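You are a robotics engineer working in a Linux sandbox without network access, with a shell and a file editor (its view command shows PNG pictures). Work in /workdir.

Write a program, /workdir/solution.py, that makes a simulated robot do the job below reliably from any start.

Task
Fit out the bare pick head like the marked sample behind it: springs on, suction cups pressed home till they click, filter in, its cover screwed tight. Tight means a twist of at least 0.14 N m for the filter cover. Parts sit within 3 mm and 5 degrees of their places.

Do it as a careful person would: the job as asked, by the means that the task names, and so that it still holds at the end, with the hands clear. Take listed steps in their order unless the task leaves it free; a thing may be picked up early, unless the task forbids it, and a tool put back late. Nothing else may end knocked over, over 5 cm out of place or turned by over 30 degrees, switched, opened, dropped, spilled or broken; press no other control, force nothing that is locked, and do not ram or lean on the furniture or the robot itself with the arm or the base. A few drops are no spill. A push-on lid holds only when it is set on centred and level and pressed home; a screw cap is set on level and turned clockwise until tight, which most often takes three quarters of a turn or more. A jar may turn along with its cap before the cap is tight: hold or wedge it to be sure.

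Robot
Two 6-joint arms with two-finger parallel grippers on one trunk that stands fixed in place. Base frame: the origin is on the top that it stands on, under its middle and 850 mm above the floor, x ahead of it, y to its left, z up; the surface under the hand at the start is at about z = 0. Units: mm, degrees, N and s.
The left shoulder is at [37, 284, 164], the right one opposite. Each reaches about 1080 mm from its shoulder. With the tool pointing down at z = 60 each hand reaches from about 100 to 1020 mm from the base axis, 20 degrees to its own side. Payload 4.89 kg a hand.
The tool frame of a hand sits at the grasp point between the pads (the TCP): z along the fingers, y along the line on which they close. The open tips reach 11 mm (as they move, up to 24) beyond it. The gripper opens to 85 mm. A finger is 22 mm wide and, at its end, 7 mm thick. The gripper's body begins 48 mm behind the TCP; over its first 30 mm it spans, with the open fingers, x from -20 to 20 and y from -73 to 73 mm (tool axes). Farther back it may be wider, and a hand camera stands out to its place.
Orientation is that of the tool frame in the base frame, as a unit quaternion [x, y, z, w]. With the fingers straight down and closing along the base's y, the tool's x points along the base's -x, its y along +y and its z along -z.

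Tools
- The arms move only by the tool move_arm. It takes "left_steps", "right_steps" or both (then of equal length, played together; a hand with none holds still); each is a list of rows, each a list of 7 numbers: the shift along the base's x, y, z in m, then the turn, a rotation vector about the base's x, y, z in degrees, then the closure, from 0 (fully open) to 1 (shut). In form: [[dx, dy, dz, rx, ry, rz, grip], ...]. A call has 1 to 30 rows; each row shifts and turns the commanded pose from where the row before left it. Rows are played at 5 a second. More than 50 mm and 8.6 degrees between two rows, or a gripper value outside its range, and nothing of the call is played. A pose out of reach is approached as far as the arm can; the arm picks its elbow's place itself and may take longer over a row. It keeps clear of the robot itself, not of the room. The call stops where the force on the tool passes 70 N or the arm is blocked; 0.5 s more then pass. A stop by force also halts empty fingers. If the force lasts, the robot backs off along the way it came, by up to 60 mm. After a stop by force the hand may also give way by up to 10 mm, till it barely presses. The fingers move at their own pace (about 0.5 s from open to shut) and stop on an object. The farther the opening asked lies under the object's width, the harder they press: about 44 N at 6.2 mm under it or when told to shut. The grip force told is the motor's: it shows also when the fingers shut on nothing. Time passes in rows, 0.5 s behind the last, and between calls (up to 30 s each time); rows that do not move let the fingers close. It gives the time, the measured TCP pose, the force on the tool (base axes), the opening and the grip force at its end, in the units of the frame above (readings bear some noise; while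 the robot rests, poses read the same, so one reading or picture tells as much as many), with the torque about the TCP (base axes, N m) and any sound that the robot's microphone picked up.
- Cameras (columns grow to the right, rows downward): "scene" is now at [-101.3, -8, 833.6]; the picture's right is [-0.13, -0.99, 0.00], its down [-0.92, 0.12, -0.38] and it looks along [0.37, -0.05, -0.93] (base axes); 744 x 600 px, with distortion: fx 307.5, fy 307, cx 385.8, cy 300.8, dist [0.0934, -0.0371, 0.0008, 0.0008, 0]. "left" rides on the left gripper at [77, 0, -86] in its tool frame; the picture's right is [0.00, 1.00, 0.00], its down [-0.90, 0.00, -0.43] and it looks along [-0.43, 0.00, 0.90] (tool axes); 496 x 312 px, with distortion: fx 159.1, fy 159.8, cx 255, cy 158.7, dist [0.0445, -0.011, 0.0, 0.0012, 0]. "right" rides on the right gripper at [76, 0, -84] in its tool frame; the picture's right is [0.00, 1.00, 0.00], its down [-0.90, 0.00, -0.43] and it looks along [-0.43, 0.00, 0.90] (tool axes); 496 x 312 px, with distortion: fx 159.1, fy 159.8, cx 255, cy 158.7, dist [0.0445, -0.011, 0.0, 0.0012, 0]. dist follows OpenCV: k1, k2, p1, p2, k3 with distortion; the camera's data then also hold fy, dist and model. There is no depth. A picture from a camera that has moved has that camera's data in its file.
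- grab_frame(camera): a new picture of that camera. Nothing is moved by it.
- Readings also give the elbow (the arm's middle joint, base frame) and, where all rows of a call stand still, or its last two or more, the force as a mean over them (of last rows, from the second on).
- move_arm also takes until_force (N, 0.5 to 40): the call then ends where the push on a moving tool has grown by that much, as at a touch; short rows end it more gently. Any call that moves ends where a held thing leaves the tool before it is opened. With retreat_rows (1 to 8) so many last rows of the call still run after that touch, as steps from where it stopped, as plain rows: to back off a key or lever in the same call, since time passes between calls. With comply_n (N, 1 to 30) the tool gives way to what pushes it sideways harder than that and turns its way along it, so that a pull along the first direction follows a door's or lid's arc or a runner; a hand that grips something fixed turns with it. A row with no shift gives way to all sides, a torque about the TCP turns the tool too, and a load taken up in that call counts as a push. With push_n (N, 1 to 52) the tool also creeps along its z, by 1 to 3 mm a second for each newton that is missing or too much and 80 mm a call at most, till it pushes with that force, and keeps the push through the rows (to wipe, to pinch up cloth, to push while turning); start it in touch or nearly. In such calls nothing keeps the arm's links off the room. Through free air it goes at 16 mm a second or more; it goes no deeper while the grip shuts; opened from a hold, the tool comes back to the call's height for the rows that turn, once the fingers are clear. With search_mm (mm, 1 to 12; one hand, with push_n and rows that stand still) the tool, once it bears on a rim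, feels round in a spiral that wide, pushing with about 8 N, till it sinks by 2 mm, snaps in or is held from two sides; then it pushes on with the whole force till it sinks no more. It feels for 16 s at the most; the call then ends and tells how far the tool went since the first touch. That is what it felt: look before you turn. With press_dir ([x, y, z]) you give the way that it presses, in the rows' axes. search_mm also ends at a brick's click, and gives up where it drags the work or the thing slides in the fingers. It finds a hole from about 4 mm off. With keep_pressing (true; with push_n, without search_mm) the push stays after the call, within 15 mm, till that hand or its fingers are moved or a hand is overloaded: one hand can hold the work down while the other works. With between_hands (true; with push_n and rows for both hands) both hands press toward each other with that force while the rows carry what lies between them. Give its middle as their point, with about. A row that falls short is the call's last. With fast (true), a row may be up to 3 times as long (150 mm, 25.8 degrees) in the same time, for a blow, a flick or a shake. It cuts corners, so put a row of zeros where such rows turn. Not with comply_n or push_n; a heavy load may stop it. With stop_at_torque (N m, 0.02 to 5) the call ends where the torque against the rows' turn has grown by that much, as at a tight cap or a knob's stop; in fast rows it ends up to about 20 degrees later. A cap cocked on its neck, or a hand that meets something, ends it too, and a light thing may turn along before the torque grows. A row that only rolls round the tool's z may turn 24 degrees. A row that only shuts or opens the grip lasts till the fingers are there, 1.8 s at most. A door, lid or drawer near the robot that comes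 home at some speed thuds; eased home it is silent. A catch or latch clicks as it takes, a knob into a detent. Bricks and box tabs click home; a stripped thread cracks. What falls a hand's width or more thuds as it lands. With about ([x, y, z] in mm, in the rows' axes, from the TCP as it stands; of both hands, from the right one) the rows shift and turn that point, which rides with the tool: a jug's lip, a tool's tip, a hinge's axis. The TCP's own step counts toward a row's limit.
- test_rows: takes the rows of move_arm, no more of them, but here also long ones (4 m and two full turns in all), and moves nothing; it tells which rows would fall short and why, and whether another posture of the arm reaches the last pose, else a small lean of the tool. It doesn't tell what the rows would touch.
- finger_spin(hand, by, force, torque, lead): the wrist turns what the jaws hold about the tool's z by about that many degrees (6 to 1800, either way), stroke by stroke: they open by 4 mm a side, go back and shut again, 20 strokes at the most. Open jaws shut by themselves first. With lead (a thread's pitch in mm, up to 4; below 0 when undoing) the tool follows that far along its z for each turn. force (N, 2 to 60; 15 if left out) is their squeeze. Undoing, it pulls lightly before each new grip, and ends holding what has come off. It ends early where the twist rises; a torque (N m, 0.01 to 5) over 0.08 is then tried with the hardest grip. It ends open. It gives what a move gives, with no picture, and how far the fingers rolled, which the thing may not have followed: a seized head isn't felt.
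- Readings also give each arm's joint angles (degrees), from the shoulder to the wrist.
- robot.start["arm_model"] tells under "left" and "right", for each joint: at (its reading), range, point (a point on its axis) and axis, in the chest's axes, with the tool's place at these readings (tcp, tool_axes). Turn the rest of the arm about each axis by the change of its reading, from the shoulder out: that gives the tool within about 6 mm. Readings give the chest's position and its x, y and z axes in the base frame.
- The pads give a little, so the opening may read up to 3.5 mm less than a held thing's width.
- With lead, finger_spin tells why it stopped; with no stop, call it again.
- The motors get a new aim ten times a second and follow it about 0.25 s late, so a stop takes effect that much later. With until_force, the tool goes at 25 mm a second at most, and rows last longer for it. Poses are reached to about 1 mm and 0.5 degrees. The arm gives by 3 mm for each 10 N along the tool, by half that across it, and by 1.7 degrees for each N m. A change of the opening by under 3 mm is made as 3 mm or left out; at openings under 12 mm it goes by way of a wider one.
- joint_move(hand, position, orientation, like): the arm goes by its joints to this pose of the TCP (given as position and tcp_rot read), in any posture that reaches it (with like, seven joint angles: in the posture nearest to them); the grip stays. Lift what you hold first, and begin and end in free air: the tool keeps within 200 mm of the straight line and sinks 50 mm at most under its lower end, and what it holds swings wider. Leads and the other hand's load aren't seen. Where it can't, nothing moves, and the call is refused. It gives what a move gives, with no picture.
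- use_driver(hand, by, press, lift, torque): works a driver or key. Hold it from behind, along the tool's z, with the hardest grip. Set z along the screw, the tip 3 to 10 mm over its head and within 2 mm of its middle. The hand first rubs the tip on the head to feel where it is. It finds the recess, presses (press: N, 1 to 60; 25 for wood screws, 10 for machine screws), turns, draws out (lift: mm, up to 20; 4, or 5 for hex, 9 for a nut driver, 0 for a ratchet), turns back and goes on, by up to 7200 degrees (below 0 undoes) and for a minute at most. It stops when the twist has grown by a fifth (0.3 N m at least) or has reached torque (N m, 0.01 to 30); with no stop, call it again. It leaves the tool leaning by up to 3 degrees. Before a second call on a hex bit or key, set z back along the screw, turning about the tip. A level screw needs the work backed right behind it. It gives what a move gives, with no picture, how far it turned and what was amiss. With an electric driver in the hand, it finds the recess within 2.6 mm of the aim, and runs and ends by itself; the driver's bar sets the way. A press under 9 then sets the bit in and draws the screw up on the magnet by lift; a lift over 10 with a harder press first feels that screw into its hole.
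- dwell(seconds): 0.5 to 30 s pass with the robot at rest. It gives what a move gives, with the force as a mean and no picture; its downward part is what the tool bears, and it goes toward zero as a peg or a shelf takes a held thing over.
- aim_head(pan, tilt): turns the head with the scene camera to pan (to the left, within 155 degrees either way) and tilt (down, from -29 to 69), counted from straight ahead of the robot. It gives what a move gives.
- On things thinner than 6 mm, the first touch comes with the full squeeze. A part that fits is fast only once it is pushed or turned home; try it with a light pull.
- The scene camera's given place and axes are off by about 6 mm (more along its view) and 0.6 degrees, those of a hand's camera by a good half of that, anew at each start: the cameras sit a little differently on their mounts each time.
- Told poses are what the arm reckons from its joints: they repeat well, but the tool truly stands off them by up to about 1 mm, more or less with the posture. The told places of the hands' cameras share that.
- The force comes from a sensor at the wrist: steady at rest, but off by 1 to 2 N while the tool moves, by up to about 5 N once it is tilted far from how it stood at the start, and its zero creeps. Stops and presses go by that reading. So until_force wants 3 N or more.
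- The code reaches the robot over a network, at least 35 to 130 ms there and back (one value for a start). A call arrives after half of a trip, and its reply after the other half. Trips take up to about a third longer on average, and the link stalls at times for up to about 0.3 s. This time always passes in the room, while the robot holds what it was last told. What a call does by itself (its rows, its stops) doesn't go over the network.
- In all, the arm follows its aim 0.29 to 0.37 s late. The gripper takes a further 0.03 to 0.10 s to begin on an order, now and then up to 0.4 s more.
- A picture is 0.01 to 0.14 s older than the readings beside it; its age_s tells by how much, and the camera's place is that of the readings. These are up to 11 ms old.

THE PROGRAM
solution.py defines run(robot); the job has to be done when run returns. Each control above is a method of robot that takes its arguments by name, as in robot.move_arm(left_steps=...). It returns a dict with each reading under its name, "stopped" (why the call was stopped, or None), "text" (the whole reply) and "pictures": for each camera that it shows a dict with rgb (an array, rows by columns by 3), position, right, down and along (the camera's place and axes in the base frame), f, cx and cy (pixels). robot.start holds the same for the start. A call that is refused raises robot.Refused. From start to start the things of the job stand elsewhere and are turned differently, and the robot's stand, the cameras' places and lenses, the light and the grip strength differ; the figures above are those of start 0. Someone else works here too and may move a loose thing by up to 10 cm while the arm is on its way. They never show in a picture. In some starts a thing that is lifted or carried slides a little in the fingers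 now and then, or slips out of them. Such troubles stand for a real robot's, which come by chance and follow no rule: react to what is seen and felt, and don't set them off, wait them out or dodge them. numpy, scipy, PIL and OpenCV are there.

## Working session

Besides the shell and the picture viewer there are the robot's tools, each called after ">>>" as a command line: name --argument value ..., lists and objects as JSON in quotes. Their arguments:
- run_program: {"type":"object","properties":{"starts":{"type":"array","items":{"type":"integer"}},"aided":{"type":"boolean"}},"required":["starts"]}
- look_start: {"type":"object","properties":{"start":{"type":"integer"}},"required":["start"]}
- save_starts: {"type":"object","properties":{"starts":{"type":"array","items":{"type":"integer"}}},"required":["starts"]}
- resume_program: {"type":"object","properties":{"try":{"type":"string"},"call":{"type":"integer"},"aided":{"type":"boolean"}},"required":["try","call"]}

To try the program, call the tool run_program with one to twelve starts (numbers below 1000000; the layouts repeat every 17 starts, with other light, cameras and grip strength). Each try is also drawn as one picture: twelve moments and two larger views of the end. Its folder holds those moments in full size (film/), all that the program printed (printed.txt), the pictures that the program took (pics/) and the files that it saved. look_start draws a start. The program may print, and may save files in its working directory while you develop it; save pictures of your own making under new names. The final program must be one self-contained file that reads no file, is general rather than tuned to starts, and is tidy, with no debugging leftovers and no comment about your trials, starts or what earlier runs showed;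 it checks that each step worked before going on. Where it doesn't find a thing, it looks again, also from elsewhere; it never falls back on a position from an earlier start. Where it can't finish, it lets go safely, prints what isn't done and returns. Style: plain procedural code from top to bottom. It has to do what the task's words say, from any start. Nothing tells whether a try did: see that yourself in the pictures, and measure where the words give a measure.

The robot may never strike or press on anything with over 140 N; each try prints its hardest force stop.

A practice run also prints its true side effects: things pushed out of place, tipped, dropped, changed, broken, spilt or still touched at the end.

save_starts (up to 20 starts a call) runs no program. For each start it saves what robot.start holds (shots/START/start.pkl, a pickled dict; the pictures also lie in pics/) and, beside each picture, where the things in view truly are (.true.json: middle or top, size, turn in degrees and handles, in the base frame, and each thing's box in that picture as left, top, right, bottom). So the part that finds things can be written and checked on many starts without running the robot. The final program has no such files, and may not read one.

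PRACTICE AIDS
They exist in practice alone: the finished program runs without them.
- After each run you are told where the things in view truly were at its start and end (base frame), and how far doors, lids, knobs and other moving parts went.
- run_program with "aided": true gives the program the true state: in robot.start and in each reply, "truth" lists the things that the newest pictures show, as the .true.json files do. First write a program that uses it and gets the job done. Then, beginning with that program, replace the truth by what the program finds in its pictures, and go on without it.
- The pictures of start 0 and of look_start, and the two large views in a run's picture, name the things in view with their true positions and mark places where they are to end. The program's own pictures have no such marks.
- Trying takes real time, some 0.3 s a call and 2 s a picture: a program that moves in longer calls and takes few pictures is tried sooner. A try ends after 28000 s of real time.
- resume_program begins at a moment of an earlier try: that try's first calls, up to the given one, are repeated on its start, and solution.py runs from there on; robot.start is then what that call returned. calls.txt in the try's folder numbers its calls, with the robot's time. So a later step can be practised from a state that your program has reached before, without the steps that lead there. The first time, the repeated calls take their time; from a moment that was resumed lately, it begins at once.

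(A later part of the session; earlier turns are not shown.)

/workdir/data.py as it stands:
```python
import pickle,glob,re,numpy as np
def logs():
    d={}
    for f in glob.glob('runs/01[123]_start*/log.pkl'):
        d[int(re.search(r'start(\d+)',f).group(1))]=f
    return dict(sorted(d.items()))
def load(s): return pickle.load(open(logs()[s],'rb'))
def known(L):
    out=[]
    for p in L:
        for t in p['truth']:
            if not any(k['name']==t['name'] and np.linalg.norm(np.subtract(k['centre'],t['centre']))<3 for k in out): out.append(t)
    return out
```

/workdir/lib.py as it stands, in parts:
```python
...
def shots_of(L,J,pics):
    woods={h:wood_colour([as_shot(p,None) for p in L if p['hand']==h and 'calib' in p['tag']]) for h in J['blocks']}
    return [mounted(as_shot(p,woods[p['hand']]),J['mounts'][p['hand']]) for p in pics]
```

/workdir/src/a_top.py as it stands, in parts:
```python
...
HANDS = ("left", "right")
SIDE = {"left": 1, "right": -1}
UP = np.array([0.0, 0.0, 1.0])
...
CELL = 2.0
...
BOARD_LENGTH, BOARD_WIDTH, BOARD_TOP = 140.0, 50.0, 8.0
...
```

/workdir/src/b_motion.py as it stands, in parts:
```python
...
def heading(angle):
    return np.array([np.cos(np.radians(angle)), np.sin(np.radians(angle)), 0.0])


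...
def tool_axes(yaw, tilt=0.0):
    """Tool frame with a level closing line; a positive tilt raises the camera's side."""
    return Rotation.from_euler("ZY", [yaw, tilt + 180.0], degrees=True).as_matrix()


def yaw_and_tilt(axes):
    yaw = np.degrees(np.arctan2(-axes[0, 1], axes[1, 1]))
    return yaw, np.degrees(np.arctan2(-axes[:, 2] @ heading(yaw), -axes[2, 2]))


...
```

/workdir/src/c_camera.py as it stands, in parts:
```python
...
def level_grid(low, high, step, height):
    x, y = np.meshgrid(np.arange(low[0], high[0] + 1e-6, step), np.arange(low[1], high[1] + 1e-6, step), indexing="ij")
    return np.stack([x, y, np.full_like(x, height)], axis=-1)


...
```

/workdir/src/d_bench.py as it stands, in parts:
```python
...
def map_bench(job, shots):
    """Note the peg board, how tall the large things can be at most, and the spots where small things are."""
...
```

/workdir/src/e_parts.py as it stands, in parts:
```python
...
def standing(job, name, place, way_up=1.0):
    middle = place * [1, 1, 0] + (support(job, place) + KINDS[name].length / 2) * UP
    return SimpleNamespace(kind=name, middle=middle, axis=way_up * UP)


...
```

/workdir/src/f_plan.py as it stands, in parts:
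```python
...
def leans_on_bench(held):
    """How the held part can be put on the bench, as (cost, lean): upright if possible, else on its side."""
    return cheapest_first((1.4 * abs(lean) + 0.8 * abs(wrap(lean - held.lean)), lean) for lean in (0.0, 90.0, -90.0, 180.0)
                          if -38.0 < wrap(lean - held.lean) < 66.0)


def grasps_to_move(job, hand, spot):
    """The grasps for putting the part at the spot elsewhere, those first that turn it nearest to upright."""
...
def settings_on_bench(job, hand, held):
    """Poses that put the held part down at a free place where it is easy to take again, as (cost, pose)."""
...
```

```bash
cd /workdir; cat src/g_job.py
```

```text
# ---------------------------------------------------------------- getting to know the bench

def work_with(job, hand):
    park(job, other(hand))
    job.active = hand


def locate_head(job):
    """Look along the bench until the bare head is seen, and lay the map out round it."""
    for x, y in itertools.product((230.0, 330.0), (80.0, 280.0, -120.0, 480.0, -320.0)):
        hand = "left" if y > 0.0 else "right"
        work_with(job, hand)
        axes = tool_axes(-20.0 * SIDE[hand])
        if travel(job, hand, (np.array([x, y, 330.0]) - axes @ CAMERA, axes), FULL_OPENING):
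            job.head = find_head(look(job, hand))
            if job.head is not None:
                job.grid = level_grid(job.head[:2] - [400.0, 640.0], job.head[:2] + [360.0, 640.0], CELL, BOARD_TOP)
                job.tall = np.zeros(job.grid.shape[:2])
                return
    raise Mishap("the bare pick head is nowhere to be seen")


def calibrate(job, hand):
    """Find how the hand's camera really sits, from pictures of the block taken with the hand turned many ways."""
    work_with(job, hand)
    goals, shots, turns = [], [], []
    for turn, along, height in ((-125, 0, 84), (-80, -25, 84), (-40, 30, 84), (0, -55, 84), (0, 0, 132),
                                (0, 55, 84), (40, -30, 84), (80, 25, 84), (125, 0, 84)):
        goal = on_head(job.head, along, 0.0, height), tool_axes(wrap(2.0 * job.head[3] - 180.0) / 2.0 + turn)
        if body_gap(job, hand, *goal, FULL_OPENING) > 0.0:
            goals.append((turn, goal))
    for turn, goal in goals if len(goals) >= 5 else ():
        if travel(job, hand, goal, FULL_OPENING, LOW_TRAVEL_HEIGHT):
            shots.append(look(job, hand))
            turns.append(turn)
    if len(shots) >= 4 and np.ptp(turns) >= 75:
        head, mount, share = fit_head(shots, job.head, [10, 10, 0, 5, 0.5, 0.5], [4, 4, 6, 0.5, 0.5, 0.5],
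                                      (12, 6, 3, 1.5, 1.5))
        if share > 0.7:
            job.mounts[hand], job.woods[hand], job.blocks[hand], job.head = mount, wood_colour(shots), head, head


def survey(job, attempt=0):
    """Picture the bench round the head from above and map it; later attempts look farther and from other places."""
    rows = [(110.0, 286.0, 400.0), (290.0, 286.0, 400.0), (440.0, 330.0, 240.0)]
    if attempt > 1:
        rows = [(40.0 + 30.0 * (attempt % 2), 286.0, 480.0), (200.0, 286.0, 480.0), (350.0, 286.0, 480.0), rows[2]]
    middle = job.head[1] + (0.0, 0.0, 0.0, 50.0, -50.0)[attempt % 5]
    views = [np.array([x, middle + y, height]) for x, height, half in rows for y in np.arange(-half, half + 1.0, 160.0)]
    shots = []
    for hand in sorted(job.blocks, key=lambda each: each != job.active):
        work_with(job, hand)
        for view in sorted(views, key=lambda each: SIDE[hand] * each[1]):
            if (view[1] > 0.0) == (hand == "left") or len(job.blocks) == 1:
                with contextlib.suppress(Mishap):
                    shots.append(look_down_on(job, hand, view, [(view[2], 0.0), (view[2], 25.0)], FULL_OPENING, 0.0))
    shots = [shot for shot in shots if shot is not None]
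    if not shots:
        raise Mishap("the bench cannot be surveyed")
    map_bench(job, shots)


def forget(job, spot):
    job.spots = [each for each in job.spots if each is not spot]


def inspect(job, hand, spot):
    """Look at a spot from straight above and note what is there; tells whether the hand could get that view."""
    stances = [(190.0, 0.0), (165.0, 25.0), (200.0, 25.0), (165.0, 42.0), (215.0, 0.0), (240.0, 25.0)]
    for _ in range(3):
        shot = look_down_on(job, hand, spot.place, stances, 30.0)
        if shot is None:
            return False
        nearby = spots_near(job, shot, spot.place)
        job.spots += [each for each in nearby if all(distance(each.place, old.place) > 14.0 for old in job.spots)]
        spot.part = find_standing(job, shot, spot.place, 7.0)
        if spot.part is None:
            same = min(nearby, key=lambda each: distance(each.place, spot.place), default=None)
            if same is None or distance(same.place, spot.place) > 14.0:
                forget(job, spot)
                break
            spot.place, spot.cells, spot.blue = same.place, same.cells, same.blue
            spot.part = find_standing(job, shot, spot.place, 14.0) or find_lying(job, shot, spot)
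        spot.kind = spot.part.kind if spot.part else "other"
        if spot.part:
            spot.place, spot.cells = spot.part.middle * [1, 1, 0], job.grid[covered_by(spot.part, job.grid, 1.0)]
            job.tall[covered_by(spot.part, job.grid, 7.0)] = 0.0
        if distance(spot.place, shot.origin) < 3.0:
            break
    return True


def likeliest_spot(job, name, passed):
    """The spot most likely to hold a part of this kind, or None."""
    def doubt(spot):
        area = max(len(spot.cells) * CELL ** 2, 120.0)
        usual = {"spring": 210.0, "cup": 430.0, "filter": 330.0, "cover": 900.0}[name]
        return (abs(np.log(area / usual)) + 2.0 * (spot.blue != (name == "cup")) - 3.0 * (spot.kind == name)
                + (0.7 if name == "spring" else -0.7) * (not on_board(job, spot.place, 4.0)))
    return min((spot for spot in job.spots if spot.kind in (None, name) and not any(spot is each for each in passed)),
               key=doubt, default=None)


# ---------------------------------------------------------------- handling the parts

def gripped(job, hand):
    kind = KINDS[job.held.kind]
    return kind.shut + 1.2 < job.reading[hand + "_grip_width"] < kind.width + 3.0


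def check_grip(job, hand):
    if not gripped(job, hand):
        raise Mishap(f"the {job.held.kind} is not in the fingers")


def let_go(job, hand):
    opening = KINDS[job.held.kind].wide
    set_fingers(job, hand, opening)
    job.held = None
    shift(job, hand, 12.0 * UP, opening, 4.0)
    shift(job, hand, 48.0 * UP, opening)


def pick(job, hand, spot, options):
    """Take the part at the spot by the first of the grasps that the arm can reach; tells whether there was one."""
    part = spot.part
    for _, (place, axes), held in options[:40]:
        kind = KINDS[held.kind]
        lowest = (hand_points(kind.wide) @ axes[2]).min()
        hover = place * [1, 1, 0] + max(place[2] + 45.0, 55.0 - lowest) * UP
        if travel(job, hand, (hover, axes), kind.wide, then=[(place, axes)]):
            break
    else:
        return False
    forget(job, spot)
    if not still_there(job, look(job, hand), part):
        raise Mishap(f"the {part.kind} is no longer where it was")
    settle(job, hand, hover, kind.wide, 0.6)
    shift(job, hand, place - hover, kind.wide, 3.0, until_force=5.0)
    if pose(job, hand)[0][2] > place[2] + 3.0:
        shift(job, hand, hover - pose(job, hand)[0], kind.wide, 10.0)
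        raise Mishap(f"the fingers met something on the way to the {part.kind}")
    set_fingers(job, hand, kind.shut)
    job.held = SimpleNamespace(kind=held.kind, middle=in_hand(part, *pose(job, hand)).middle, lean=held.lean)
    check_grip(job, hand)
    shift(job, hand, 14.0 * UP, kind.shut, 5.0)
    shift(job, hand, hover - pose(job, hand)[0], kind.shut)
    check_grip(job, hand)
    return True


def carry(job, hand, options, rise):
    """Bring the held part over the first of the poses that the arm can reach, and give that pose's place."""
    for _, (place, axes) in options[:40]:
        if travel(job, hand, (place + rise * UP, axes), KINDS[job.held.kind].shut, then=[(place, axes)]):
            check_grip(job, hand)
            return place
    raise Mishap(f"the {job.held.kind} cannot be brought to its place")


def put_down(job, hand):
    """Put the held part at a free place on the bench."""
    held, kind = job.held, KINDS[job.held.kind]
    place = carry(job, hand, settings_on_bench(job, hand, held), 14.0)
    shift(job, hand, place - 7.0 * UP - pose(job, hand)[0], kind.shut, 1.5, until_force=3.5)
    check_grip(job, hand)
    middle = (pose(job, hand)[0] + pose(job, hand)[1] @ held.middle) * [1, 1, 0]
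    let_go(job, hand)
    cells, name = job.grid[distance(job.grid, middle) < max(kind.length, kind.width) / 2], held.kind.removesuffix(ENDWISE)
    job.spots.append(new_spot(middle, cells, name == "cup", name))


def empty_hand(job):
    if job.held and gripped(job, job.active):
        put_down(job, job.active)
    elif job.held:
        let_go(job, job.active)


def fetch(job, name, station):
    """Find a part of this kind and take it so that it can go on its station, turning or moving it first if need be."""
    passed, moves = [], 0
    while moves < 6:
        spot = likeliest_spot(job, name, passed)
        if spot is None:
            raise Mishap(f"no {name} is to be seen within reach")
        passed.append(spot)
        for hand in sorted(job.blocks, key=lambda each: distance(spot.place, job.bases[each])):
            work_with(job, hand)
            if not inspect(job, hand, spot):
                continue
            if spot.part is None or spot.part.kind != name:
                break
            if pick(job, hand, spot, grasps_to_fit(job, hand, spot, station)):
                return
            if pick(job, hand, spot, grasps_to_move(job, hand, spot)):
                put_down(job, hand)
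                moves += 1
                break
    raise Mishap(f"the {name} cannot be stood upright")


# ---------------------------------------------------------------- fitting the parts

def sight_head(job, hand):
    """The block as this hand sees it from where it is."""
    head, _, share = fit_head([look(job, hand)], job.blocks[hand], [1.5, 1.5, 0, 0.5, 0, 0], np.zeros(6), (3, 1.5, 1.5))
    return head if share > 0.5 else job.blocks[hand]


def press(job, hand, opening, force, **options):
    """Press straight down; tells whether something clicked."""
    play(job, hand, [[0.0] * 6 + [closure(opening)]] * 10, push_n=force, press_dir=[0.0, 0.0, -1.0], **options)
    return job.clicked


def mount(job, hand, station):
    """Lower the held part over its pin, feeling round for it where the part comes down on the pin's end."""
    held, kind = job.held, KINDS[job.held.kind]
    seat = seat_of(job.head, held.kind, station)
    carry(job, hand, settings(job, hand, held, seat, 0.0, room_heights(job, None, station)), kind.meets - kind.home + 10.0)
    axes = pose(job, hand)[1]
    home = seat_of(sight_head(job, hand), held.kind, station) - axes @ held.middle
    yaw, above = yaw_and_tilt(axes)[0], kind.meets - kind.home + 8.0
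    hops = [(0, 0), (3.5, 0), (-3.5, 0)] if held.kind == "cup" else [
        (0, 0), (2, 0), (-2, 0), (1, 1.7), (-1, -1.7), (-1, 1.7), (1, -1.7), (4, 0), (-4, 0)]
    for ahead, aside in hops:
        settle(job, hand, home + ahead * heading(yaw) + aside * heading(yaw + 90.0) + above * UP, kind.shut)
        shift(job, hand, -(above + 6.0) * UP, kind.shut, 1.5, until_force=4.0)
        check_grip(job, hand)
        height = pose(job, hand)[0][2] - home[2]
        if held.kind == "cup":
            is_home = job.clicked or press(job, hand, kind.shut, 15.0, search_mm=4.0) or press(job, hand, kind.shut, 19.0)
        else:
            is_home = height < (kind.meets - kind.home) / 2
        if is_home:
            let_go(job, hand)
            return
        above = max(height + 4.0, kind.meets - kind.home + 3.0)
        shift(job, hand, (home[2] + above - pose(job, hand)[0][2]) * UP, kind.shut, 4.0)
    raise Mishap(f"the {held.kind} does not go on")


def is_on(job, hand, name, station):
    """Whether a part of this kind is seen on the station, where the bare head shows red or brass."""
    kind = KINDS[name]
    top = seat_of(job.blocks[hand], name, station) + (-10.0 if name == "cover" else kind.length / 2) * UP
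    shot = look_down_on(job, hand, top, [(215.0, 0.0), (200.0, 25.0), (250.0, 25.0), (200.0, 42.0)], 30.0)
    if shot is None:
        raise Mishap("the head cannot be seen from above")
    warmth = shot.rgb[..., 0] - shot.rgb[..., 2]
    bare = on_head(job.blocks[hand], station - 26.0 * np.sign(station), np.linspace(-16.0, 16.0, 17))
    ring = np.median(ring_values(shot, warmth, top, [kind.width / 2 - 1.3]))
    job.dev = ring / np.median(sample(warmth, project(shot, bare)))
    return ring < {"cup": -0.2, "cover": 0.75}.get(name, 0.55) * np.median(sample(warmth, project(shot, bare)))


def reach_over(job, hand, middle, opening, station, turns=(0.0,)):
    """Bring the upright hand's finger tips 12 mm over a station's part, free to go down to a place and turn there."""
    points, room, options = hand_points(opening), room_heights(job, None, station), []
    place = middle + tip_reach(opening) * UP
    for yaw in np.arange(0.0, 360.0, 15.0):
        poses = [(place, tool_axes(yaw + turn)) for turn in turns]
        options.append((max(pose_cost(job, hand, *each, opening, room, points) for each in poses), poses))
    for _, poses in cheapest_first(options)[:12]:
        if travel(job, hand, (place + 32.0 * UP, poses[0][1]), opening, 125.0, then=poses):
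            return place
    raise Mishap("the hand cannot get at the head")


def touch_top(job, hand, name, station):
    """Feel for the top of a part on the head with shut fingers; tells how far it stands over its home."""
    top = seat_of(job.blocks[hand], name, station) + KINDS[name].length / 2 * UP
    place = reach_over(job, hand, top, 0.0, station)
    settle(job, hand, place + 16.0 * UP, 0.0, 0.6)
    shift(job, hand, -22.0 * UP, 0.0, 1.0, until_force=3.5)
    return pose(job, hand)[0][2] - place[2]


def press_cup(job, hand, station):
    """Press a cup that sits loose on its spindle home with the finger tips."""
    touch_top(job, hand, "cup", station)
    clicked = press(job, hand, 0.0, 20.0) or press(job, hand, 0.0, 30.0)
    shift(job, hand, 50.0 * UP, 0.0)
    if not clicked:
        raise Mishap("the cup does not click")


def screw_cover(job, hand):
    """Spin the cover down its thread and tighten it; a cover that does not get home is taken off again."""
    kind = KINDS["cover"]
    grip = seat_of(job.blocks[hand], "cover", BOSS) + (kind.length / 2 - 18.0) * UP
    place = reach_over(job, hand, grip, kind.wide, BOSS, (0.0, -25.0, -50.0, -65.0))
    place += (seat_of(sight_head(job, hand), "cover", BOSS) - grip) * [1, 1, 0]
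    settle(job, hand, place + 25.0 * UP, kind.wide)
    shift(job, hand, -25.0 * UP, kind.wide, 3.0, until_force=5.0)
    for _ in range(3):
        note(job, job.robot.finger_spin(hand=hand, by=600.0, force=20.0, torque=0.2, lead=THREAD_PITCH))
        if "twist" in (job.reading["stopped"] or ""):
            break
    set_fingers(job, hand, kind.wide - 6.0)
    idle = job.reading[hand + "_moment"][2]
    set_fingers(job, hand, 0.0)
    job.dev2 = [idle, job.reading[hand + "_moment"][2]]
    for _ in range(30):
        play(job, hand, [[0.0] * 5 + [-0.9, 1.0]])
        twist = job.reading[hand + "_moment"][2] - idle
        job.dev2.append(round(twist, 2))
        if twist > TIGHT:
            break
    job.held = SimpleNamespace(kind="cover", middle=(tip_reach(kind.width) + 1.0) * UP, lean=0.0)
    let_go(job, hand)
    proud = touch_top(job, hand, "cover", BOSS) + COVER_TRAVEL
    shift(job, hand, 30.0 * UP, 0.0)
    job.dev = twist, proud
    if twist > TIGHT and proud < 2.4:
        return
    place = reach_over(job, hand, grip, kind.wide, BOSS, (0.0, 25.0, 50.0))
    shift(job, hand, place - pose(job, hand)[0], kind.wide, 3.0, until_force=5.0)
    for _ in range(2):
        note(job, job.robot.finger_spin(hand=hand, by=-750.0, force=20.0, lead=-THREAD_PITCH))
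        if job.reading[hand + "_grip_width"] < kind.width + 1.5:
            break
    set_fingers(job, hand, kind.shut)
    job.held = SimpleNamespace(kind="cover", middle=(tip_reach(kind.width) + 1.0) * UP, lean=0.0)
    shift(job, hand, 40.0 * UP, kind.shut, 3.0)
    raise Mishap("the cover does not screw down tight")


def fit(job, name, station):
    """Fit one part. After a mishap: put down what is held, look at the head and the bench again, and start over."""
    job.clicked = False
    for attempt in range(8):
        try:
            empty_hand(job)
            if attempt == 0 or not is_on(job, job.active, name, station):
                if attempt > 0:
                    survey(job, attempt)
                job.clicked = False
                fetch(job, name, station)
                mount(job, job.active, station)
                if not is_on(job, job.active, name, station):
                    raise Mishap(f"the {name} is not on the head")
            if name == "cup" and not job.clicked:
                press_cup(job, job.active, station)
            if name == "cover":
                screw_cover(job, job.active)
            return
        except Mishap as mishap:
            print(f"{mishap}; trying again")
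    raise Mishap(f"the {name} could not be fitted")


def clear_away(job):
    """Let go of whatever is held, on the bench if that can be reached, and take both hands clear."""
    with contextlib.suppress(Mishap):
        empty_hand(job)
    if job.held:
        shift(job, job.active, -pose(job, job.active)[0][2] * UP, KINDS[job.held.kind].shut, 3.0, until_force=3.5)
        let_go(job, job.active)
    for hand in (job.active, other(job.active)):
        with contextlib.suppress(Mishap):
            park(job, hand)


def run(robot):
    job = SimpleNamespace(robot=robot, reading=robot.start, active="left", held=None, clicked=False, board=None,
                          spots=[], blocks={}, woods={}, mounts={hand: np.zeros(6) for hand in HANDS},
                          bases={hand: np.add(robot.start["arm_model"][hand]["point"][0], robot.start["chest position"])
                                 for hand in HANDS})
    to_do = [(name, station) for name in ("spring", "cup") for station in SPINDLES] + [("filter", BOSS), ("cover", BOSS)]
    try:
        locate_head(job)
        for hand in (job.active, other(job.active)):
            calibrate(job, hand)
        survey(job)
        while to_do:
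            fit(job, *to_do[0])
            to_do.pop(0)
    except (Mishap, robot.Refused) as reason:
        print(f"Stopped: {reason}. Not fitted: {', '.join(name for name, _ in to_do)}.")
    clear_away(job)
```

```bash
cd /workdir; sed -n 1,200p runs/026_start65/notes.txt | cut -c1-220 | sed -n 28,110p; cat lib.py; cat t_c.py
```

```text
  #245-247 t298 carry left 50.0 -> [275.8 -26.2  67.4] yaw -75 tilt -0
     # 248 true in hand spr [ 0.4  0.1 25.2] tilt 0 model [ 0.2  0.  24.4]
 #245-260 t317 mount left -26.0 -> None stops [70, 67]
 #260-263 t319 is_on left spring -26.0 -> True dev 0.09000000357627869 
  #266-269 t334 inspect right -> True <cup [ 135.6 -126.2   10.5] [0. 0. 1.]> at [ 135.6 -126.2]
  #269-276 t349 pick right <cup <cup [ 135.6 -126.2   10.5] [0. 0. 1.]>> -> True <cup [-0.6 -0.  20.1] 0.0> w 13.7 F 10 yaw 45 tilt 0
DROP cup at [155.  -90.5 150.2]
     # 279 ['mount'] move_arm None ['heard: thud']
  # 281 mount RAISED Mishap('dropped')
 #284-287 t361 is_on right cup 78.0 -> False dev 0.699999988079071 
 #287-331 t400 survey 1 -> None board ([148.8 232.4   8. ] 58.0) spots [(124, -191, 428), (173, -59, 456), (193, 43, 336), (247, -331, 424), (304, -260, 952), (124, 194, 0), (148, 232, 0), (172, 270, 0)]
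  #333-337 t420 inspect right -> True <cup [ 125.5 -192.1   10.5] [0. 0. 1.]> at [ 125.5 -192.1]
  #337-344 t434 pick right <cup <cup [ 125.5 -192.1   10.5] [0. 0. 1.]>> -> True <cup [-0.3  0.  19. ] -12.0> w 13.7 F 8 yaw 45 tilt 12
  #344-346 t437 carry right 20.5 -> [278.6  80.5  86.6] yaw 45 tilt 12
     # 347 true in hand cup [ 0.2  0.4 18.5] tilt 2 model [-0.3  0.  19. ]
     # 355 ['mount'] move_arm stopped in row 10 (right hand): it sank and bears again, or is held from two sides; the commanded pose is now the measured one ['heard: snap']
 #344-358 t452 mount right 78.0 -> None stops [96, 86]
 #358-361 t454 is_on right cup 78.0 -> True dev -0.8500000238418579 
  #361-364 t458 inspect right -> True <cup [ 248.  -331.1   10.5] [0. 0. 1.]> at [ 248.  -331.1]
  #364-371 t470 pick right <cup <cup [ 248.  -331.1   10.5] [0. 0. 1.]>> -> True <cup [-0.4 -0.  19.3] -12.0> w 13.7 F 8 yaw -15 tilt 12
  #371-373 t474 carry right 20.5 -> [278.5  28.5  87. ] yaw 45 tilt 12
     # 374 true in hand cup [ 0.6  0.1 19.1] tilt 1 model [-0.4 -0.  19.3]
     # 383 ['mount'] move_arm stopped in row 10 (right hand): it sank and bears again, or is held from two sides; the commanded pose is now the measured one ['heard: snap']
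 #371-386 t490 mount right 26.0 -> None stops [96, 86]
 #386-389 t492 is_on right cup 26.0 -> True dev -0.8700000047683716 
  #389-392 t494 inspect right -> True <cup [173.6 -58.9  10.5] [-0. -0. -1.]> at [173.6 -58.9]
  #392-392 t494 pick right <cup <cup [173.6 -58.9  10.5] [-0. -0. -1.]>> -> False 
  #392-399 t509 pick right <cup <cup [173.6 -58.9  10.5] [-0. -0. -1.]>> -> True <cup [ 1.7 -0.  20.1] -148.0> w 13.2 F 9 yaw -75 tilt -32
   #399-402 t517 carry right 14.0 -> [166.3 -42.1  28.5] yaw 45 tilt -32
  #399-406 t524 put_down right -> None 
  #406-409 t527 inspect right -> True <cup [174.5 -34.4  10.5] [-0. -0. -1.]> at [174.5 -34.4]
  #409-409 t527 pick right <cup <cup [174.5 -34.4  10.5] [-0. -0. -1.]>> -> False 
  #409-416 t538 pick right <cup <cup [174.5 -34.4  10.5] [-0. -0. -1.]>> -> True <cup [ 2.6 -0.  20.1] -148.0> w 13.7 F 10 yaw 45 tilt -32
   #416-418 t541 carry right 14.0 -> [166.8 -41.6  28.9] yaw 45 tilt -32
  #416-422 t548 put_down right -> None 
  #422-425 t550 inspect right -> True <cup [172.9 -35.9  10.5] [-0. -0. -1.]> at [172.9 -35.9]
  #425-425 t550 pick right <cup <cup [172.9 -35.9  10.5] [-0. -0. -1.]>> -> False 
  #425-434 t563 pick right <cup <cup [172.9 -35.9  10.5] [-0. -0. -1.]>> -> True <cup [ 2.7  0.  19.6] -148.0> w 13.7 F 9 yaw 45 tilt -32
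   #434-436 t565 carry right 14.0 -> [167.1 -41.3  28.5] yaw 45 tilt -32
  #434-440 t572 put_down right -> None 
  #440-443 t575 inspect right -> True <cup [173.4 -35.5  10.5] [-0. -0. -1.]> at [173.4 -35.5]
  #443-443 t575 pick right <cup <cup [173.4 -35.5  10.5] [-0. -0. -1.]>> -> False 
  #443-450 t587 pick right <cup <cup [173.4 -35.5  10.5] [-0. -0. -1.]>> -> True <cup [ 2.4 -0.  19.9] -148.0> w 13.7 F 10 yaw 45 tilt -32
   #450-452 t589 carry right 14.0 -> [166.8 -41.6  28.7] yaw 45 tilt -32
  #450-456 t596 put_down right -> None 
  #456-459 t599 inspect right -> True <cup [172.3 -35.   10.5] [-0. -0. -1.]> at [172.3 -35. ]
  #459-459 t599 pick right <cup <cup [172.3 -35.   10.5] [-0. -0. -1.]>> -> False 
  #459-468 t612 pick right <cup <cup [172.3 -35.   10.5] [-0. -0. -1.]>> -> True <cup [ 2.3 -0.  20.1] -148.0> w 13.7 F 9 yaw 45 tilt -32
   #468-470 t615 carry right 14.0 -> [166.6 -41.8  28.8] yaw 45 tilt -32
  #468-474 t622 put_down right -> None 
  #474-477 t624 inspect right -> True <cup [173.  -35.6  10.5] [-0. -0. -1.]> at [173.  -35.6]
  #477-477 t624 pick right <cup <cup [173.  -35.6  10.5] [-0. -0. -1.]>> -> False 
  #477-484 t636 pick right <cup <cup [173.  -35.6  10.5] [-0. -0. -1.]>> -> True <cup [ 2.6 -0.  20. ] -148.0> w 13.7 F 10 yaw 45 tilt -32
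   #484-486 t639 carry right 14.0 -> [166.9 -41.5  28.8] yaw 45 tilt -32
  #484-490 t646 put_down right -> None 
  # 490 fetch RAISED Mishap('the cup cannot be stood upright')
 #490-493 t648 is_on right cup -26.0 -> False dev 0.800000011920929 
 #493-537 t688 survey 1 -> None board ([148.8 232.4   8. ] 58.0) spots [(172, -36, 448), (193, 43, 336), (304, -260, 984), (124, 194, 0), (148, 232, 0), (172, 270, 0)]
  #539-542 t709 inspect right -> True <cup [172.8 -36.3  10.5] [-0. -0. -1.]> at [172.8 -36.3]
  #542-542 t709 pick right <cup <cup [172.8 -36.3  10.5] [-0. -0. -1.]>> -> False 
  #542-549 t724 pick right <cup <cup [172.8 -36.3  10.5] [-0. -0. -1.]>> -> True <cup [ 1.8 -0.  20.3] -148.0> w 13.7 F 9 yaw 46 tilt -32
     # 551 ['carry'] move_arm stopped in row 12 (right hand): the held thing left the tool; the commanded pose is now the measured one ['heard: thud']
    # 551 carry RAISED Mishap('the right hand did not get where it was sent (stopped in row 12 (right hand): the held thing left the tool; the commanded pose is now the measured one)')
 #554-557 t734 is_on right cup -26.0 -> False dev 0.8899999856948853 
 #557-631 t787 survey 2 -> None board ([146.8 232.4   8. ] 56.0) spots [(152, -184, 580), (193, 44, 328), (303, -260, 972), (121, 195, 0), (146, 232, 0), (171, 269, 0)]
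  #633-637 t812 inspect right -> True <cup [ 153.  -184.7    8.5] [-0.7  0.7  0. ]> at [ 153.  -184.7]
  #637-637 t812 pick right <cup <cup [ 153.  -184.7    8.5] [-0.7  0.7  0. ]>> -> False 
  #637-646 t826 pick right <cup <cup [ 153.  -184.7    8.5] [-0.7  0.7  0. ]>> -> True <cup [-2.5 -0.  22.7] -65.0> w 13.7 F 10 yaw -42 tilt -25
   #646-648 t830 carry right 14.0 -> [134.6 -79.4  22.4] yaw -45 tilt 65
  #646-652 t837 put_down right -> None 
  #652-655 t841 inspect right -> True <cup [122.6 -65.9  10.5] [0. 0. 1.]> at [122.6 -65.9]
  #655-662 t855 pick right <cup <cup [122.6 -65.9  10.5] [0. 0. 1.]>> -> True <cup [ 0.2 -0.  19.7] 0.0> w 13.7 F 9 yaw 105 tilt 0
  #662-664 t858 carry right 20.5 -> [275.9 -25.9  87.7] yaw 60 tilt -0
     # 665 true in hand cup [-0.4 -0.3 18.6] tilt 2 model [ 0.2 -0.  19.7]
     # 674 ['mount'] move_arm stopped in row 10 (right hand): it sank and bears again, or is held from two sides; the commanded pose is now the measured one ['heard: snap']
 #662-677 t877 mount right -26.0 -> None stops [95, 86]
 #677-680 t879 is_on right cup -26.0 -> True dev -1.0299999713897705 
  #683-686 t892 inspect left -> True <filter [193.1  44.2  13. ] [0. 0. 1.]> at [193.1  44.2]
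  #686-693 t907 pick left <filter <filter [193.1  44.2  13. ] [0. 0. 1.]>> -> True <filter [ 0.6 -0.  20.5] 0.0> w 17.2 F 16 yaw -45 tilt 0
  #693-695 t909 carry left 25.0 -> [275.9 -78.6  68.5] yaw -60 tilt 0
     # 696 true in hand fil [ 0.5 -0.3 20.2] tilt 0 model [ 0.6 -0.  20.5]
 #693-707 t924 mount left -78.0 -> None stops [69]
 #707-710 t926 is_on left filter -78.0 -> True dev 0.07000000029802322 
import glob,time,sys,pickle
from data import *
for _f in sorted(glob.glob('/workdir/src/[a-g]_*.py')):
    exec(compile(open(_f).read(),_f,'exec'))
np.set_printoptions(suppress=True,precision=2,linewidth=220)
def shots_of(L,J,pics):
    woods={h:wood_colour([as_shot(p,None) for p in L if p['hand']==h and 'calib' in p['tag']]) for h in J['blocks']}
    return [mounted(as_shot(p,woods[p['hand']]),J['mounts'][p['hand']]) for p in pics]
exec(open("lib.py").read())
d=sys.argv[1]; name=sys.argv[2]; lying=int(sys.argv[3])
L,J=pickle.load(open('runs/'+d+'/log.pkl','rb'))
job=SimpleNamespace(**J); job.grid=level_grid(job.head[:2] - [400.0, 640.0], job.head[:2] + [360.0, 640.0], CELL, BOARD_TOP)
sv=[p for p in L if p['tag'].endswith('survey')][:12]
shots=shots_of(L,J,sv)
map_bench(job,shots); job.spots=[]
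job.reading={}
for o in HANDS:
    job.reading.update({o+'_position':job.bases[o]*[1,1,0]+380*heading(70*SIDE[o])+330*UP,o+'_tcp_rot':Rotation.from_matrix(tool_axes(70*SIDE[o])).as_quat()})
room=room_heights(job)
im=cv2.resize(cv2.cvtColor(np.uint8(np.clip(room[0]*2.7,0,255)),cv2.COLOR_GRAY2BGR),None,fx=2,fy=2)
room_heights=lambda *a: room
rng=np.random.default_rng(0); n=bad=0; kind=KINDS[name]
for x in np.arange(30,420,22.0):
  for y in np.arange(-380,480,22.0):
    place=np.array([x,y+job.head[1],0]); ang=rng.uniform(0,360)
    part=SimpleNamespace(kind=name,middle=place+kind.width/2*UP,axis=heading(ang)) if lying else standing(job,name,place)
    if (room[0][covered_by(part,job.grid,1)]>0).any(): continue
    ok=False
    for hand in sorted(job.blocks,key=lambda h:distance(place,job.bases[h])):
        if grasps_to_move(job,hand,SimpleNamespace(part=part)): ok=True; break
    n+=1; bad+=not ok
    c=(place[:2]-job.grid[0,0,:2])[::-1]; a=part.axis[:2][::-1]*kind.length/2
    cv2.line(im,tuple(np.int32(c-a*0.6).tolist()),tuple(np.int32(c+a*0.6).tolist()),(0,200,0) if ok else (0,0,255),4)
print(n,bad); cv2.imwrite('view/%s.png'%sys.argv[4],im[::-1,::-1][100:700,100:1100])
```

```bash
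cd /workdir; cat t_b.py; cat show.py; cat brief.py; ls runs/026_start65; grep -n "survey\|inspect" runs/026_start58/notes.txt | cut -c1-260 | tail -22;  grep -n "survey\|inspect" runs/026_start69/notes.txt | cut -c1-260 | tail -22
```

```text
# t_b.py run:first-last ... : height map and mosaic of the survey between those calls
from lib import *
ims=[]
for a in sys.argv[1:]:
    d,_,r=a.partition(':'); n0,n1=map(int,(r or '0-125').split('-'))
    L,J=pickle.load(open('runs/'+d+'/log.pkl','rb'))
    job=SimpleNamespace(**J); job.grid=level_grid(job.head[:2] - [400.0, 640.0], job.head[:2] + [360.0, 640.0], CELL, BOARD_TOP); job.board=None
    sv=[p for p in L if p['tag'].endswith('survey') and n0<=p['n']<=n1]
    shots=shots_of(L,J,sv)
    t=time.time(); map_bench(job,shots); print(len(shots),'%.1f'%(time.time()-t),job.board,[(int(s.place[0]), int(s.place[1]), len(s.cells) * 4) for s in job.spots])
    h=room_heights(job)[0]
    im=cv2.applyColorMap(np.uint8(np.clip(h*2.7,0,255)),cv2.COLORMAP_JET)[::-1,::-1]
    rgb=np.zeros(job.grid.shape); best=np.full(job.grid.shape[:2],1e9)
    for sh in shots:
        px=project(sh,job.grid); dd=np.where(in_view(sh,px),distance(job.grid,sh.origin),1e9); m=dd<best; best[m]=dd[m]; rgb[m]=sample(sh.rgb,px)[m]
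    ims.append(np.hstack([im,np.uint8(np.clip(rgb,0,1)*255)[::-1,::-1,::-1]]))
cv2.imwrite('view/a.png',np.vstack(ims))
# show.py run n1 n2 ... : crops round the fingertips, enlarged
import sys,pickle,numpy as np,cv2
L,J=pickle.load(open('runs/%s/log.pkl'%sys.argv[1],'rb'))
x0,y0,x1,y1,k,cols=map(int,sys.argv[2].split(','))
ns=list(map(int,sys.argv[3:]))
ims=[]
for p in L:
    if p['n'] in ns or not ns:
        im=cv2.resize(p['rgb'][y0:y1,x0:x1,::-1],None,fx=k,fy=k,interpolation=cv2.INTER_CUBIC).copy()
        cv2.putText(im,str(p['n']),(4,16),0,0.6,(0,255,0),2); ims.append(im)
while len(ims)%cols: ims.append(ims[0]*0)
cv2.imwrite('view/a.png',np.vstack([np.hstack(ims[i:i+cols]) for i in range(0,len(ims),cols)]))
# brief.py runprefix [v] : one line per pick/insert
import sys,glob,re
for d in sorted(glob.glob('runs/%s*'%sys.argv[1])):
    print('==',d); line=''
    for l in open(d+'/notes.txt'):
        l=l.rstrip()
        m=re.search(r'#(\d+)-\d+ t\d+ pick (\w)\w+ <(\w+) <\w+ \[(.*?)\] \[(.*?)\]>> -> True <\w+ \[(.*)\] (\S+)> w (\S+) F (\S+) yaw (\S+) tilt (\S+)',l)
        if m:
            if line: print('  ',line)
            line='%s %s %s (%s) up %s tilt %s w %s'%(m[1],m[2],m[3],','.join('%.0f'%float(x) for x in m[4].split()[:2]),m[5].split()[2].rstrip('.'),m[11],m[8]); continue
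        m=re.search(r'true in hand \w+ \[(.*)\] tilt (\S+) model \[(.*)\]',l)
        if m:
            a,b=[[float(x) for x in g.split()] for g in (m[1],m[3])]
            e=[round(x-y,1) for x,y in zip(a,b)]
            if max(map(abs,e))>1.5 or 3<int(m[2])<177: line+=' | ERR %s tilt %s'%(e,m[2])
            continue
        m=re.search(r' mount .*stops (.*)',l)
        if m: line+=' | '+m[1]; continue
        m=re.search(r' is_on .*-> (\w+) dev (.*)',l)
        if m: print('  ',line,'| on',m[1],m[2]); line=''; continue
        m=re.search(r' put_down ',l)
        if m and 'RAISED' not in l: print('  ',line,'| put down'); line=''; continue
        if re.search(r'calibrate| carry .*-> \[|inspect .*-> True <|heard: snap|it sank and bears|twist at the wrist rose|pick .*-> False',l): continue
        if line: print('  ',line); line=''
        if 'survey' in l and len(sys.argv)<3: print('   survey',l.split()[0]); continue
        print('  ',l.strip()[:260])
calls.txt
film
film.png
log.pkl
notes.txt
pics
printed.txt
solution.py
86:  #750-762 t981 inspect right -> True None at [ 110.7 -505.9]
87:  #764-767 t990 inspect left -> True None at [307.1 193.8]
88:  #767-770 t992 inspect left -> True None at [294.7 237.1]
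89:  #770-773 t994 inspect left -> True None at [282.3 280.4]
92: #776-852 t1068 survey 5 -> None board ([294.7 237.1   8. ] 106.0) spots [(182, 226, 288), (321, -205, 1364), (307, 193, 0), (294, 237, 0), (282, 280, 0)]
93:  #854-857 t1096 inspect left -> True <filter [182.8 227.1  13. ] [0. 0. 1.]> at [182.8 227.1]
94:  #859-868 t1112 inspect right -> True <cover [ 332.3 -208.5   19. ] [0. 0. 1.]> at [ 332.3 -208.5]
95:  #870-873 t1122 inspect left -> True None at [307.1 193.8]
96:  #873-876 t1124 inspect left -> True None at [294.7 237.1]
97:  #876-879 t1127 inspect left -> True None at [282.3 280.4]
100: #882-953 t1193 survey 6 -> None board ([294.7 237.1   8. ] 106.0) spots [(182, 226, 304), (321, -205, 1428), (307, 193, 0), (294, 237, 0), (282, 280, 0)]
101:  #955-958 t1219 inspect left -> True <filter [182.8 226.9  13. ] [0. 0. 1.]> at [182.8 226.9]
102:  #960-966 t1232 inspect right -> True <cover [ 331.8 -208.3   19. ] [0. 0. 1.]> at [ 331.8 -208.3]
103:  #968-971 t1243 inspect left -> True None at [307.1 193.8]
104:  #971-974 t1245 inspect left -> True None at [294.7 237.1]
105:  #974-977 t1247 inspect left -> True None at [282.3 280.4]
108: #980-1061 t1325 survey 7 -> None board ([294.7 237.1   8. ] 106.0) spots [(182, 226, 292), (321, -204, 1400), (307, 193, 0), (294, 237, 0), (282, 280, 0)]
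109:  #1063-1066 t1352 inspect left -> True <filter [182.6 226.9  13. ] [0. 0. 1.]> at [182.6 226.9]
110:  #1068-1074 t1365 inspect right -> True <cover [ 331.9 -208.2   19. ] [0. 0. 1.]> at [ 331.9 -208.2]
111:  #1076-1079 t1376 inspect left -> True None at [307.1 193.8]
112:  #1079-1082 t1378 inspect left -> True None at [294.7 237.1]
113:  #1082-1085 t1380 inspect left -> True None at [282.3 280.4]
82:  #698-701 t900 inspect left -> True None at [294.7 333.3]
85: #704-775 t967 survey 5 -> None board ([299.4 290.5   8. ] 96.0) spots [(116, 220, 320), (342, -71, 1656), (304, 245, 0), (299, 290, 0), (294, 335, 0)]
86:  #777-780 t993 inspect left -> True <filter [116.7 220.4  13. ] [0. 0. 1.]> at [116.7 220.4]
87:  #782-791 t1011 inspect right -> True <cover [352.7 -80.4  19. ] [0. 0. 1.]> at [352.7 -80.4]
88:  #793-796 t1022 inspect left -> True None at [304.1 245.7]
89:  #796-799 t1024 inspect left -> True None at [299.4 290.5]
90:  #799-802 t1026 inspect left -> True None at [294.7 335.3]
93: #805-876 t1098 survey 6 -> None board ([299.4 290.5   8. ] 96.0) spots [(115, 220, 328), (110, 508, 128), (342, -71, 1652), (304, 245, 0), (299, 290, 0), (294, 335, 0)]
94:  #878-881 t1125 inspect left -> True <filter [116.7 220.5  13. ] [0. 0. 1.]> at [116.7 220.5]
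95:  #881-887 t1131 inspect left -> True None at [110.6 508.2]
96:  #889-895 t1144 inspect right -> True None at [345.6 -74.6]
97:  #897-900 t1156 inspect left -> True None at [304.1 245.7]
98:  #900-903 t1158 inspect left -> True None at [299.4 290.5]
99:  #903-906 t1160 inspect left -> True None at [294.7 335.3]
102: #909-980 t1229 survey 7 -> None board ([299.4 290.5   8. ] 96.0) spots [(116, 219, 316), (113, 502, 68), (342, -71, 1636), (304, 245, 0), (299, 290, 0), (294, 335, 0)]
103:  #982-985 t1256 inspect left -> True <filter [116.7 220.4  13. ] [0. 0. 1.]> at [116.7 220.4]
104:  #985-990 t1256 inspect left -> False None at [113.4 502.5]
105:  #992-992 t1263 inspect right -> False None at [113.4 502.5]
106:  #992-1001 t1273 inspect right -> True <cover [353.  -80.4  19. ] [0. 0. 1.]> at [353.  -80.4]
107:  #1003-1006 t1284 inspect left -> True None at [304.1 245.7]
108:  #1006-1009 t1286 inspect left -> True None at [299.4 290.5]
109:  #1009-1012 t1288 inspect left -> True None at [294.7 335.3]
```

```bash
cd /workdir; python3 - <<'E'
import pickle,numpy as np,cv2
L,J=pickle.load(open('runs/026_start67/log.pkl','rb'))
print(J['head'])
for p in L:
    if 180<p['n']<345: print(p['n'],p['tag'],np.round(p['position']), end=' | ')
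E
python3 t_b.py 026_start67:270-345 026_start69:704-775 026_start58:776-852
```

```text
[224.15063027   0.29533935  28.          90.17791017 201.04815552
  44.80138058]
181 fetch/pick [228. 283. 169.] | 188 mount/sight_head [184. 146. 203.] | 203 is_on [228.  76. 220.] | 206 fetch/inspect [ 53. 265. 194.] | 209 fetch/inspect [207. 140. 194.] | 212 fetch/inspect [209. 146. 195.] | 215 fetch/pick [215. 220. 164.] | 229 fetch/inspect [119. 117. 195.] | 233 fetch/pick [149.  -4.  96.] | 240 mount/sight_head [260.  26. 219.] | 255 is_on [228.  27. 220.] | 260 fetch/inspect [ 284. -246.  188.] | 263 fetch/inspect [ 250. -192.  188.] | 266 fetch/inspect [159. -81. 187.] | 269 fetch/inspect [ 210. -336.  187.] | 272 is_on [226. -28. 212.] | 275 survey [112. -81. 283.] | 278 survey [292. -82. 284.] | 281 survey [442. -81. 326.] | 284 survey [ 112. -242.  283.] | 287 survey [ 292. -242.  284.] | 290 survey [ 441. -241.  327.] | 293 survey [ 291. -401.  283.] | 298 survey [112.  83. 292.] | 301 survey [293.  81. 291.] | 304 survey [442.  80. 334.] | 307 survey [112. 240. 292.] | 310 survey [292. 242. 290.] | 313 survey [441. 241. 334.] | 316 survey [292. 400. 290.] | 319 fetch/inspect [196. 193. 195.] | 322 fetch/inspect [197. 235. 195.] | 325 fetch/inspect [197. 282. 194.] | 328 fetch/inspect [ 52. 266. 194.] | 333 fetch/inspect [ 283. -246.  188.] | 336 fetch/inspect [159. -81. 187.] | 339 fetch/inspect [ 249. -192.  187.] | 342 fetch/inspect [ 208. -335.  187.] | 14 12.6 (array([194.15, 236.3 ,   8.  ]), np.float64(90.0)) [(51, 267, 340), (160, -78, 452), (208, -333, 556), (251, -188, 444), (285, -243, 880), (194, 191, 0), (194, 236, 0), (194, 281, 0)]
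23 16.1 (array([299.13, 290.4 ,   8.  ]), np.float64(96.0)) [(116, 220, 328), (342, -71, 1644), (303, 245, 0), (299, 290, 0), (294, 335, 0)]
23 16.9 (array([295.4 , 237.15,   8.  ]), np.float64(106.0)) [(182, 226, 304), (321, -205, 1396), (307, 193, 0), (295, 237, 0), (282, 280, 0)]
```

View /workdir/view/a.png

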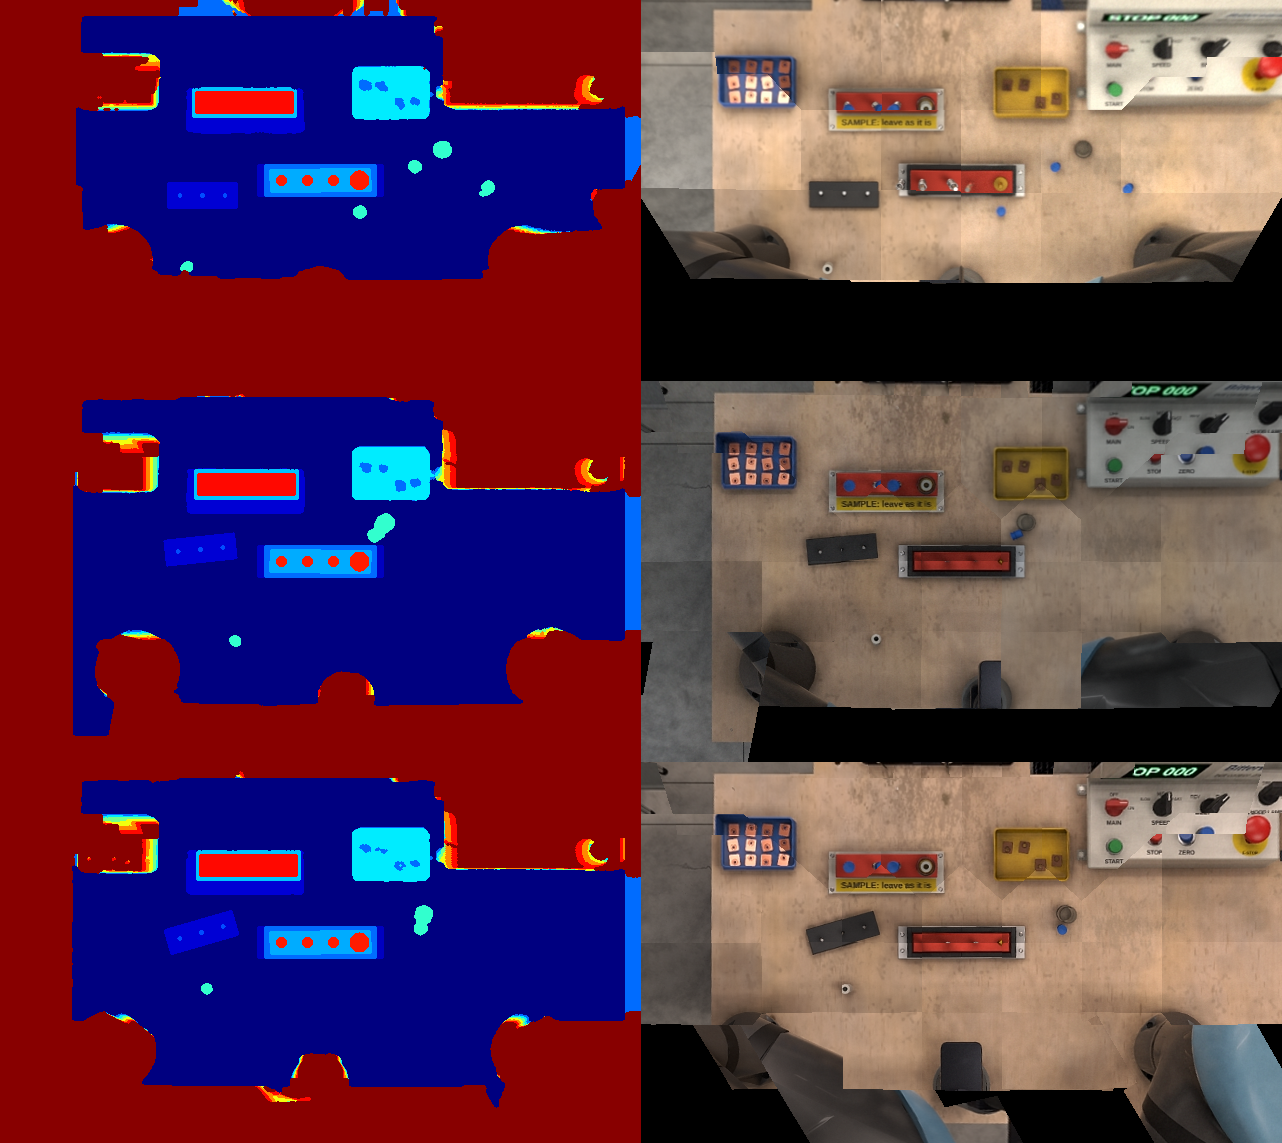

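```bash
cd /workdir; cat > t_i.py <<'E'
exec(open("lib.py").read())
L,J=pickle.load(open('runs/026_start65/log.pkl','rb'))
job=SimpleNamespace(**J); job.grid=level_grid(job.head[:2] - [400.0, 640.0], job.head[:2] + [360.0, 640.0], CELL, BOARD_TOP)
sv=[p for p in L if p['tag'].endswith('survey') and 287<=p['n']<=331]
map_bench(job,shots_of(L,J,sv)); job.spots=[]
job.reading={}
for o in HANDS:
    job.reading.update({o+'_position':job.bases[o]*[1,1,0]+380*heading(70*SIDE[o])+330*UP,o+'_tcp_rot':Rotation.from_matrix(tool_axes(70*SIDE[o])).as_quat()})
part=standing(job,'cup',np.array([173.,-36,0]),-1)
spot=SimpleNamespace(part=part,place=part.middle)
op=grasps_to_move(job,'right',spot)
seen=set()
for c,g,h in op:
    k=round(h.lean)
    if k in seen: continue
    seen.add(k); print(c,yaw_and_tilt(g[1]),h,leans_on_bench(h))
    s=settings_on_bench(job,'right',h); print('   ',len(s),[(round(c),p[0],np.round(yaw_and_tilt(p[1]))) for c,p in s[:3]])
E
python3 t_i.py
```

```text
198.56012865193924 (np.float64(45.0), np.float64(-31.999999999999993)) namespace(kind='cup', middle=array([ 2.71,  0.  , 20.53]), lean=np.float64(-148.0)) [(np.float64(172.39999999999998), -90.0), (np.float64(277.59999999999997), 180.0)]
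    5 [(81, array([173.84,  18.81,  22.78]), array([90., 58.])), (82, array([168.96,  18.17,  22.78]), array([105.,  58.])), (89, array([173.84,  78.81,  22.78]), array([90., 58.]))]
199.31475734692452 (np.float64(105.00000000000001), np.float64(62.0)) namespace(kind='cup', middle=array([-5.27, -0.  , 18.99]), lean=np.float64(118.0)) [(np.float64(148.39999999999998), 90.0), (np.float64(301.59999999999997), 180.0)]
    17 [(58, array([170.33, -13.14,  26.91]), array([ 75., -28.])), (58, array([177.35,  13.07,  26.91]), array([-105.,  -28.])), (58, array([173.84, -13.6 ,  26.91]), array([ 90., -28.]))]
199.35027660285306 (np.float64(105.0), np.float64(54.99999999999998)) namespace(kind='cup', middle=array([-5.  , -0.  , 19.69]), lean=np.float64(125.0)) [(np.float64(154.0), 90.0), (np.float64(296.0), 180.0)]
    14 [(64, array([177.82,  14.83,  26.55]), array([-105.,  -35.])), (64, array([169.86, -14.9 ,  26.55]), array([ 75., -35.])), (64, array([173.84,  15.35,  26.55]), array([-90., -35.]))]
252.23823393261557 (np.float64(59.99999999999999), np.float64(-7.016709298534876e-15)) namespace(kind='cup', middle=array([ 0.  ,  0.  , 19.69]), lean=np.float64(-180.0)) [(np.float64(251.99999999999997), 180.0)]
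    125 [(0, array([173.84,  -0.04,  30.19]), array([60., -0.])), (0, array([173.84,  -0.04,  30.19]), array([45., -0.])), (1, array([173.84,  -0.04,  30.19]), array([75., -0.]))]
271.40864755313976 (np.float64(59.99999999999999), np.float64(12.000000000000007)) namespace(kind='cup', middle=array([-0.73, -0.  , 19.61]), lean=np.float64(168.0)) [(np.float64(261.59999999999997), 180.0)]
    112 [(10, array([175.52,   2.88,  29.84]), array([60., 12.])), (10, array([176.22,   2.34,  29.84]), array([45., 12.])), (10, array([174.71,   3.22,  29.84]), array([75., 12.]))]
271.4777959659676 (np.float64(59.99999999999999), np.float64(-11.999999999999996)) namespace(kind='cup', middle=array([ 0.73,  0.  , 19.61]), lean=np.float64(-168.0)) [(np.float64(261.59999999999997), 180.0)]
    90 [(10, array([172.16,  -2.95,  29.84]), array([ 60., -12.])), (10, array([171.46,  -2.42,  29.84]), array([ 45., -12.])), (10, array([172.97,  -3.29,  29.84]), array([ 75., -12.]))]
287.38979886886483 (np.float64(59.99999999999999), np.float64(21.999999999999996)) namespace(kind='cup', middle=array([-1.51, -0.  , 19.93]), lean=np.float64(158.0)) [(np.float64(269.59999999999997), 180.0)]
    101 [(18, array([176.87,   5.22,  29.55]), array([60., 22.])), (18, array([178.13,   4.25,  29.55]), array([45., 22.])), (18, array([175.41,   5.82,  29.55]), array([75., 22.]))]
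287.5207623359138 (np.float64(59.99999999999999), np.float64(-22.00000000000001)) namespace(kind='cup', middle=array([ 1.51,  0.  , 19.93]), lean=np.float64(-158.0)) [(np.float64(269.59999999999997), 180.0)]
    71 [(18, array([170.81,  -5.29,  29.55]), array([ 60., -22.])), (18, array([169.55,  -4.32,  29.55]), array([ 45., -22.])), (19, array([172.27,  -5.89,  29.55]), array([ 75., -22.]))]
303.8195857886771 (np.float64(75.0), np.float64(31.999999999999982)) namespace(kind='cup', middle=array([-2.71, -0.  , 20.53]), lean=np.float64(148.0)) [(np.float64(277.59999999999997), 180.0)]
    72 [(26, array([176.06,   8.25,  29.34]), array([75., 32.])), (27, array([173.84,   8.54,  29.34]), array([90., 32.])), (27, array([171.62,   8.25,  29.34]), array([105.,  32.]))]
324.98763981436866 (np.float64(89.99999999999999), np.float64(45.0)) namespace(kind='cup', middle=array([-4.2 , -0.  , 20.39]), lean=np.float64(135.0)) [(np.float64(288.0), 180.0)]
    49 [(37, array([173.84,  11.41,  27.88]), array([90., 45.])), (37, array([170.88,  11.02,  27.88]), array([105.,  45.])), (41, array([173.84, -48.59,  27.88]), array([90., 45.]))]
```

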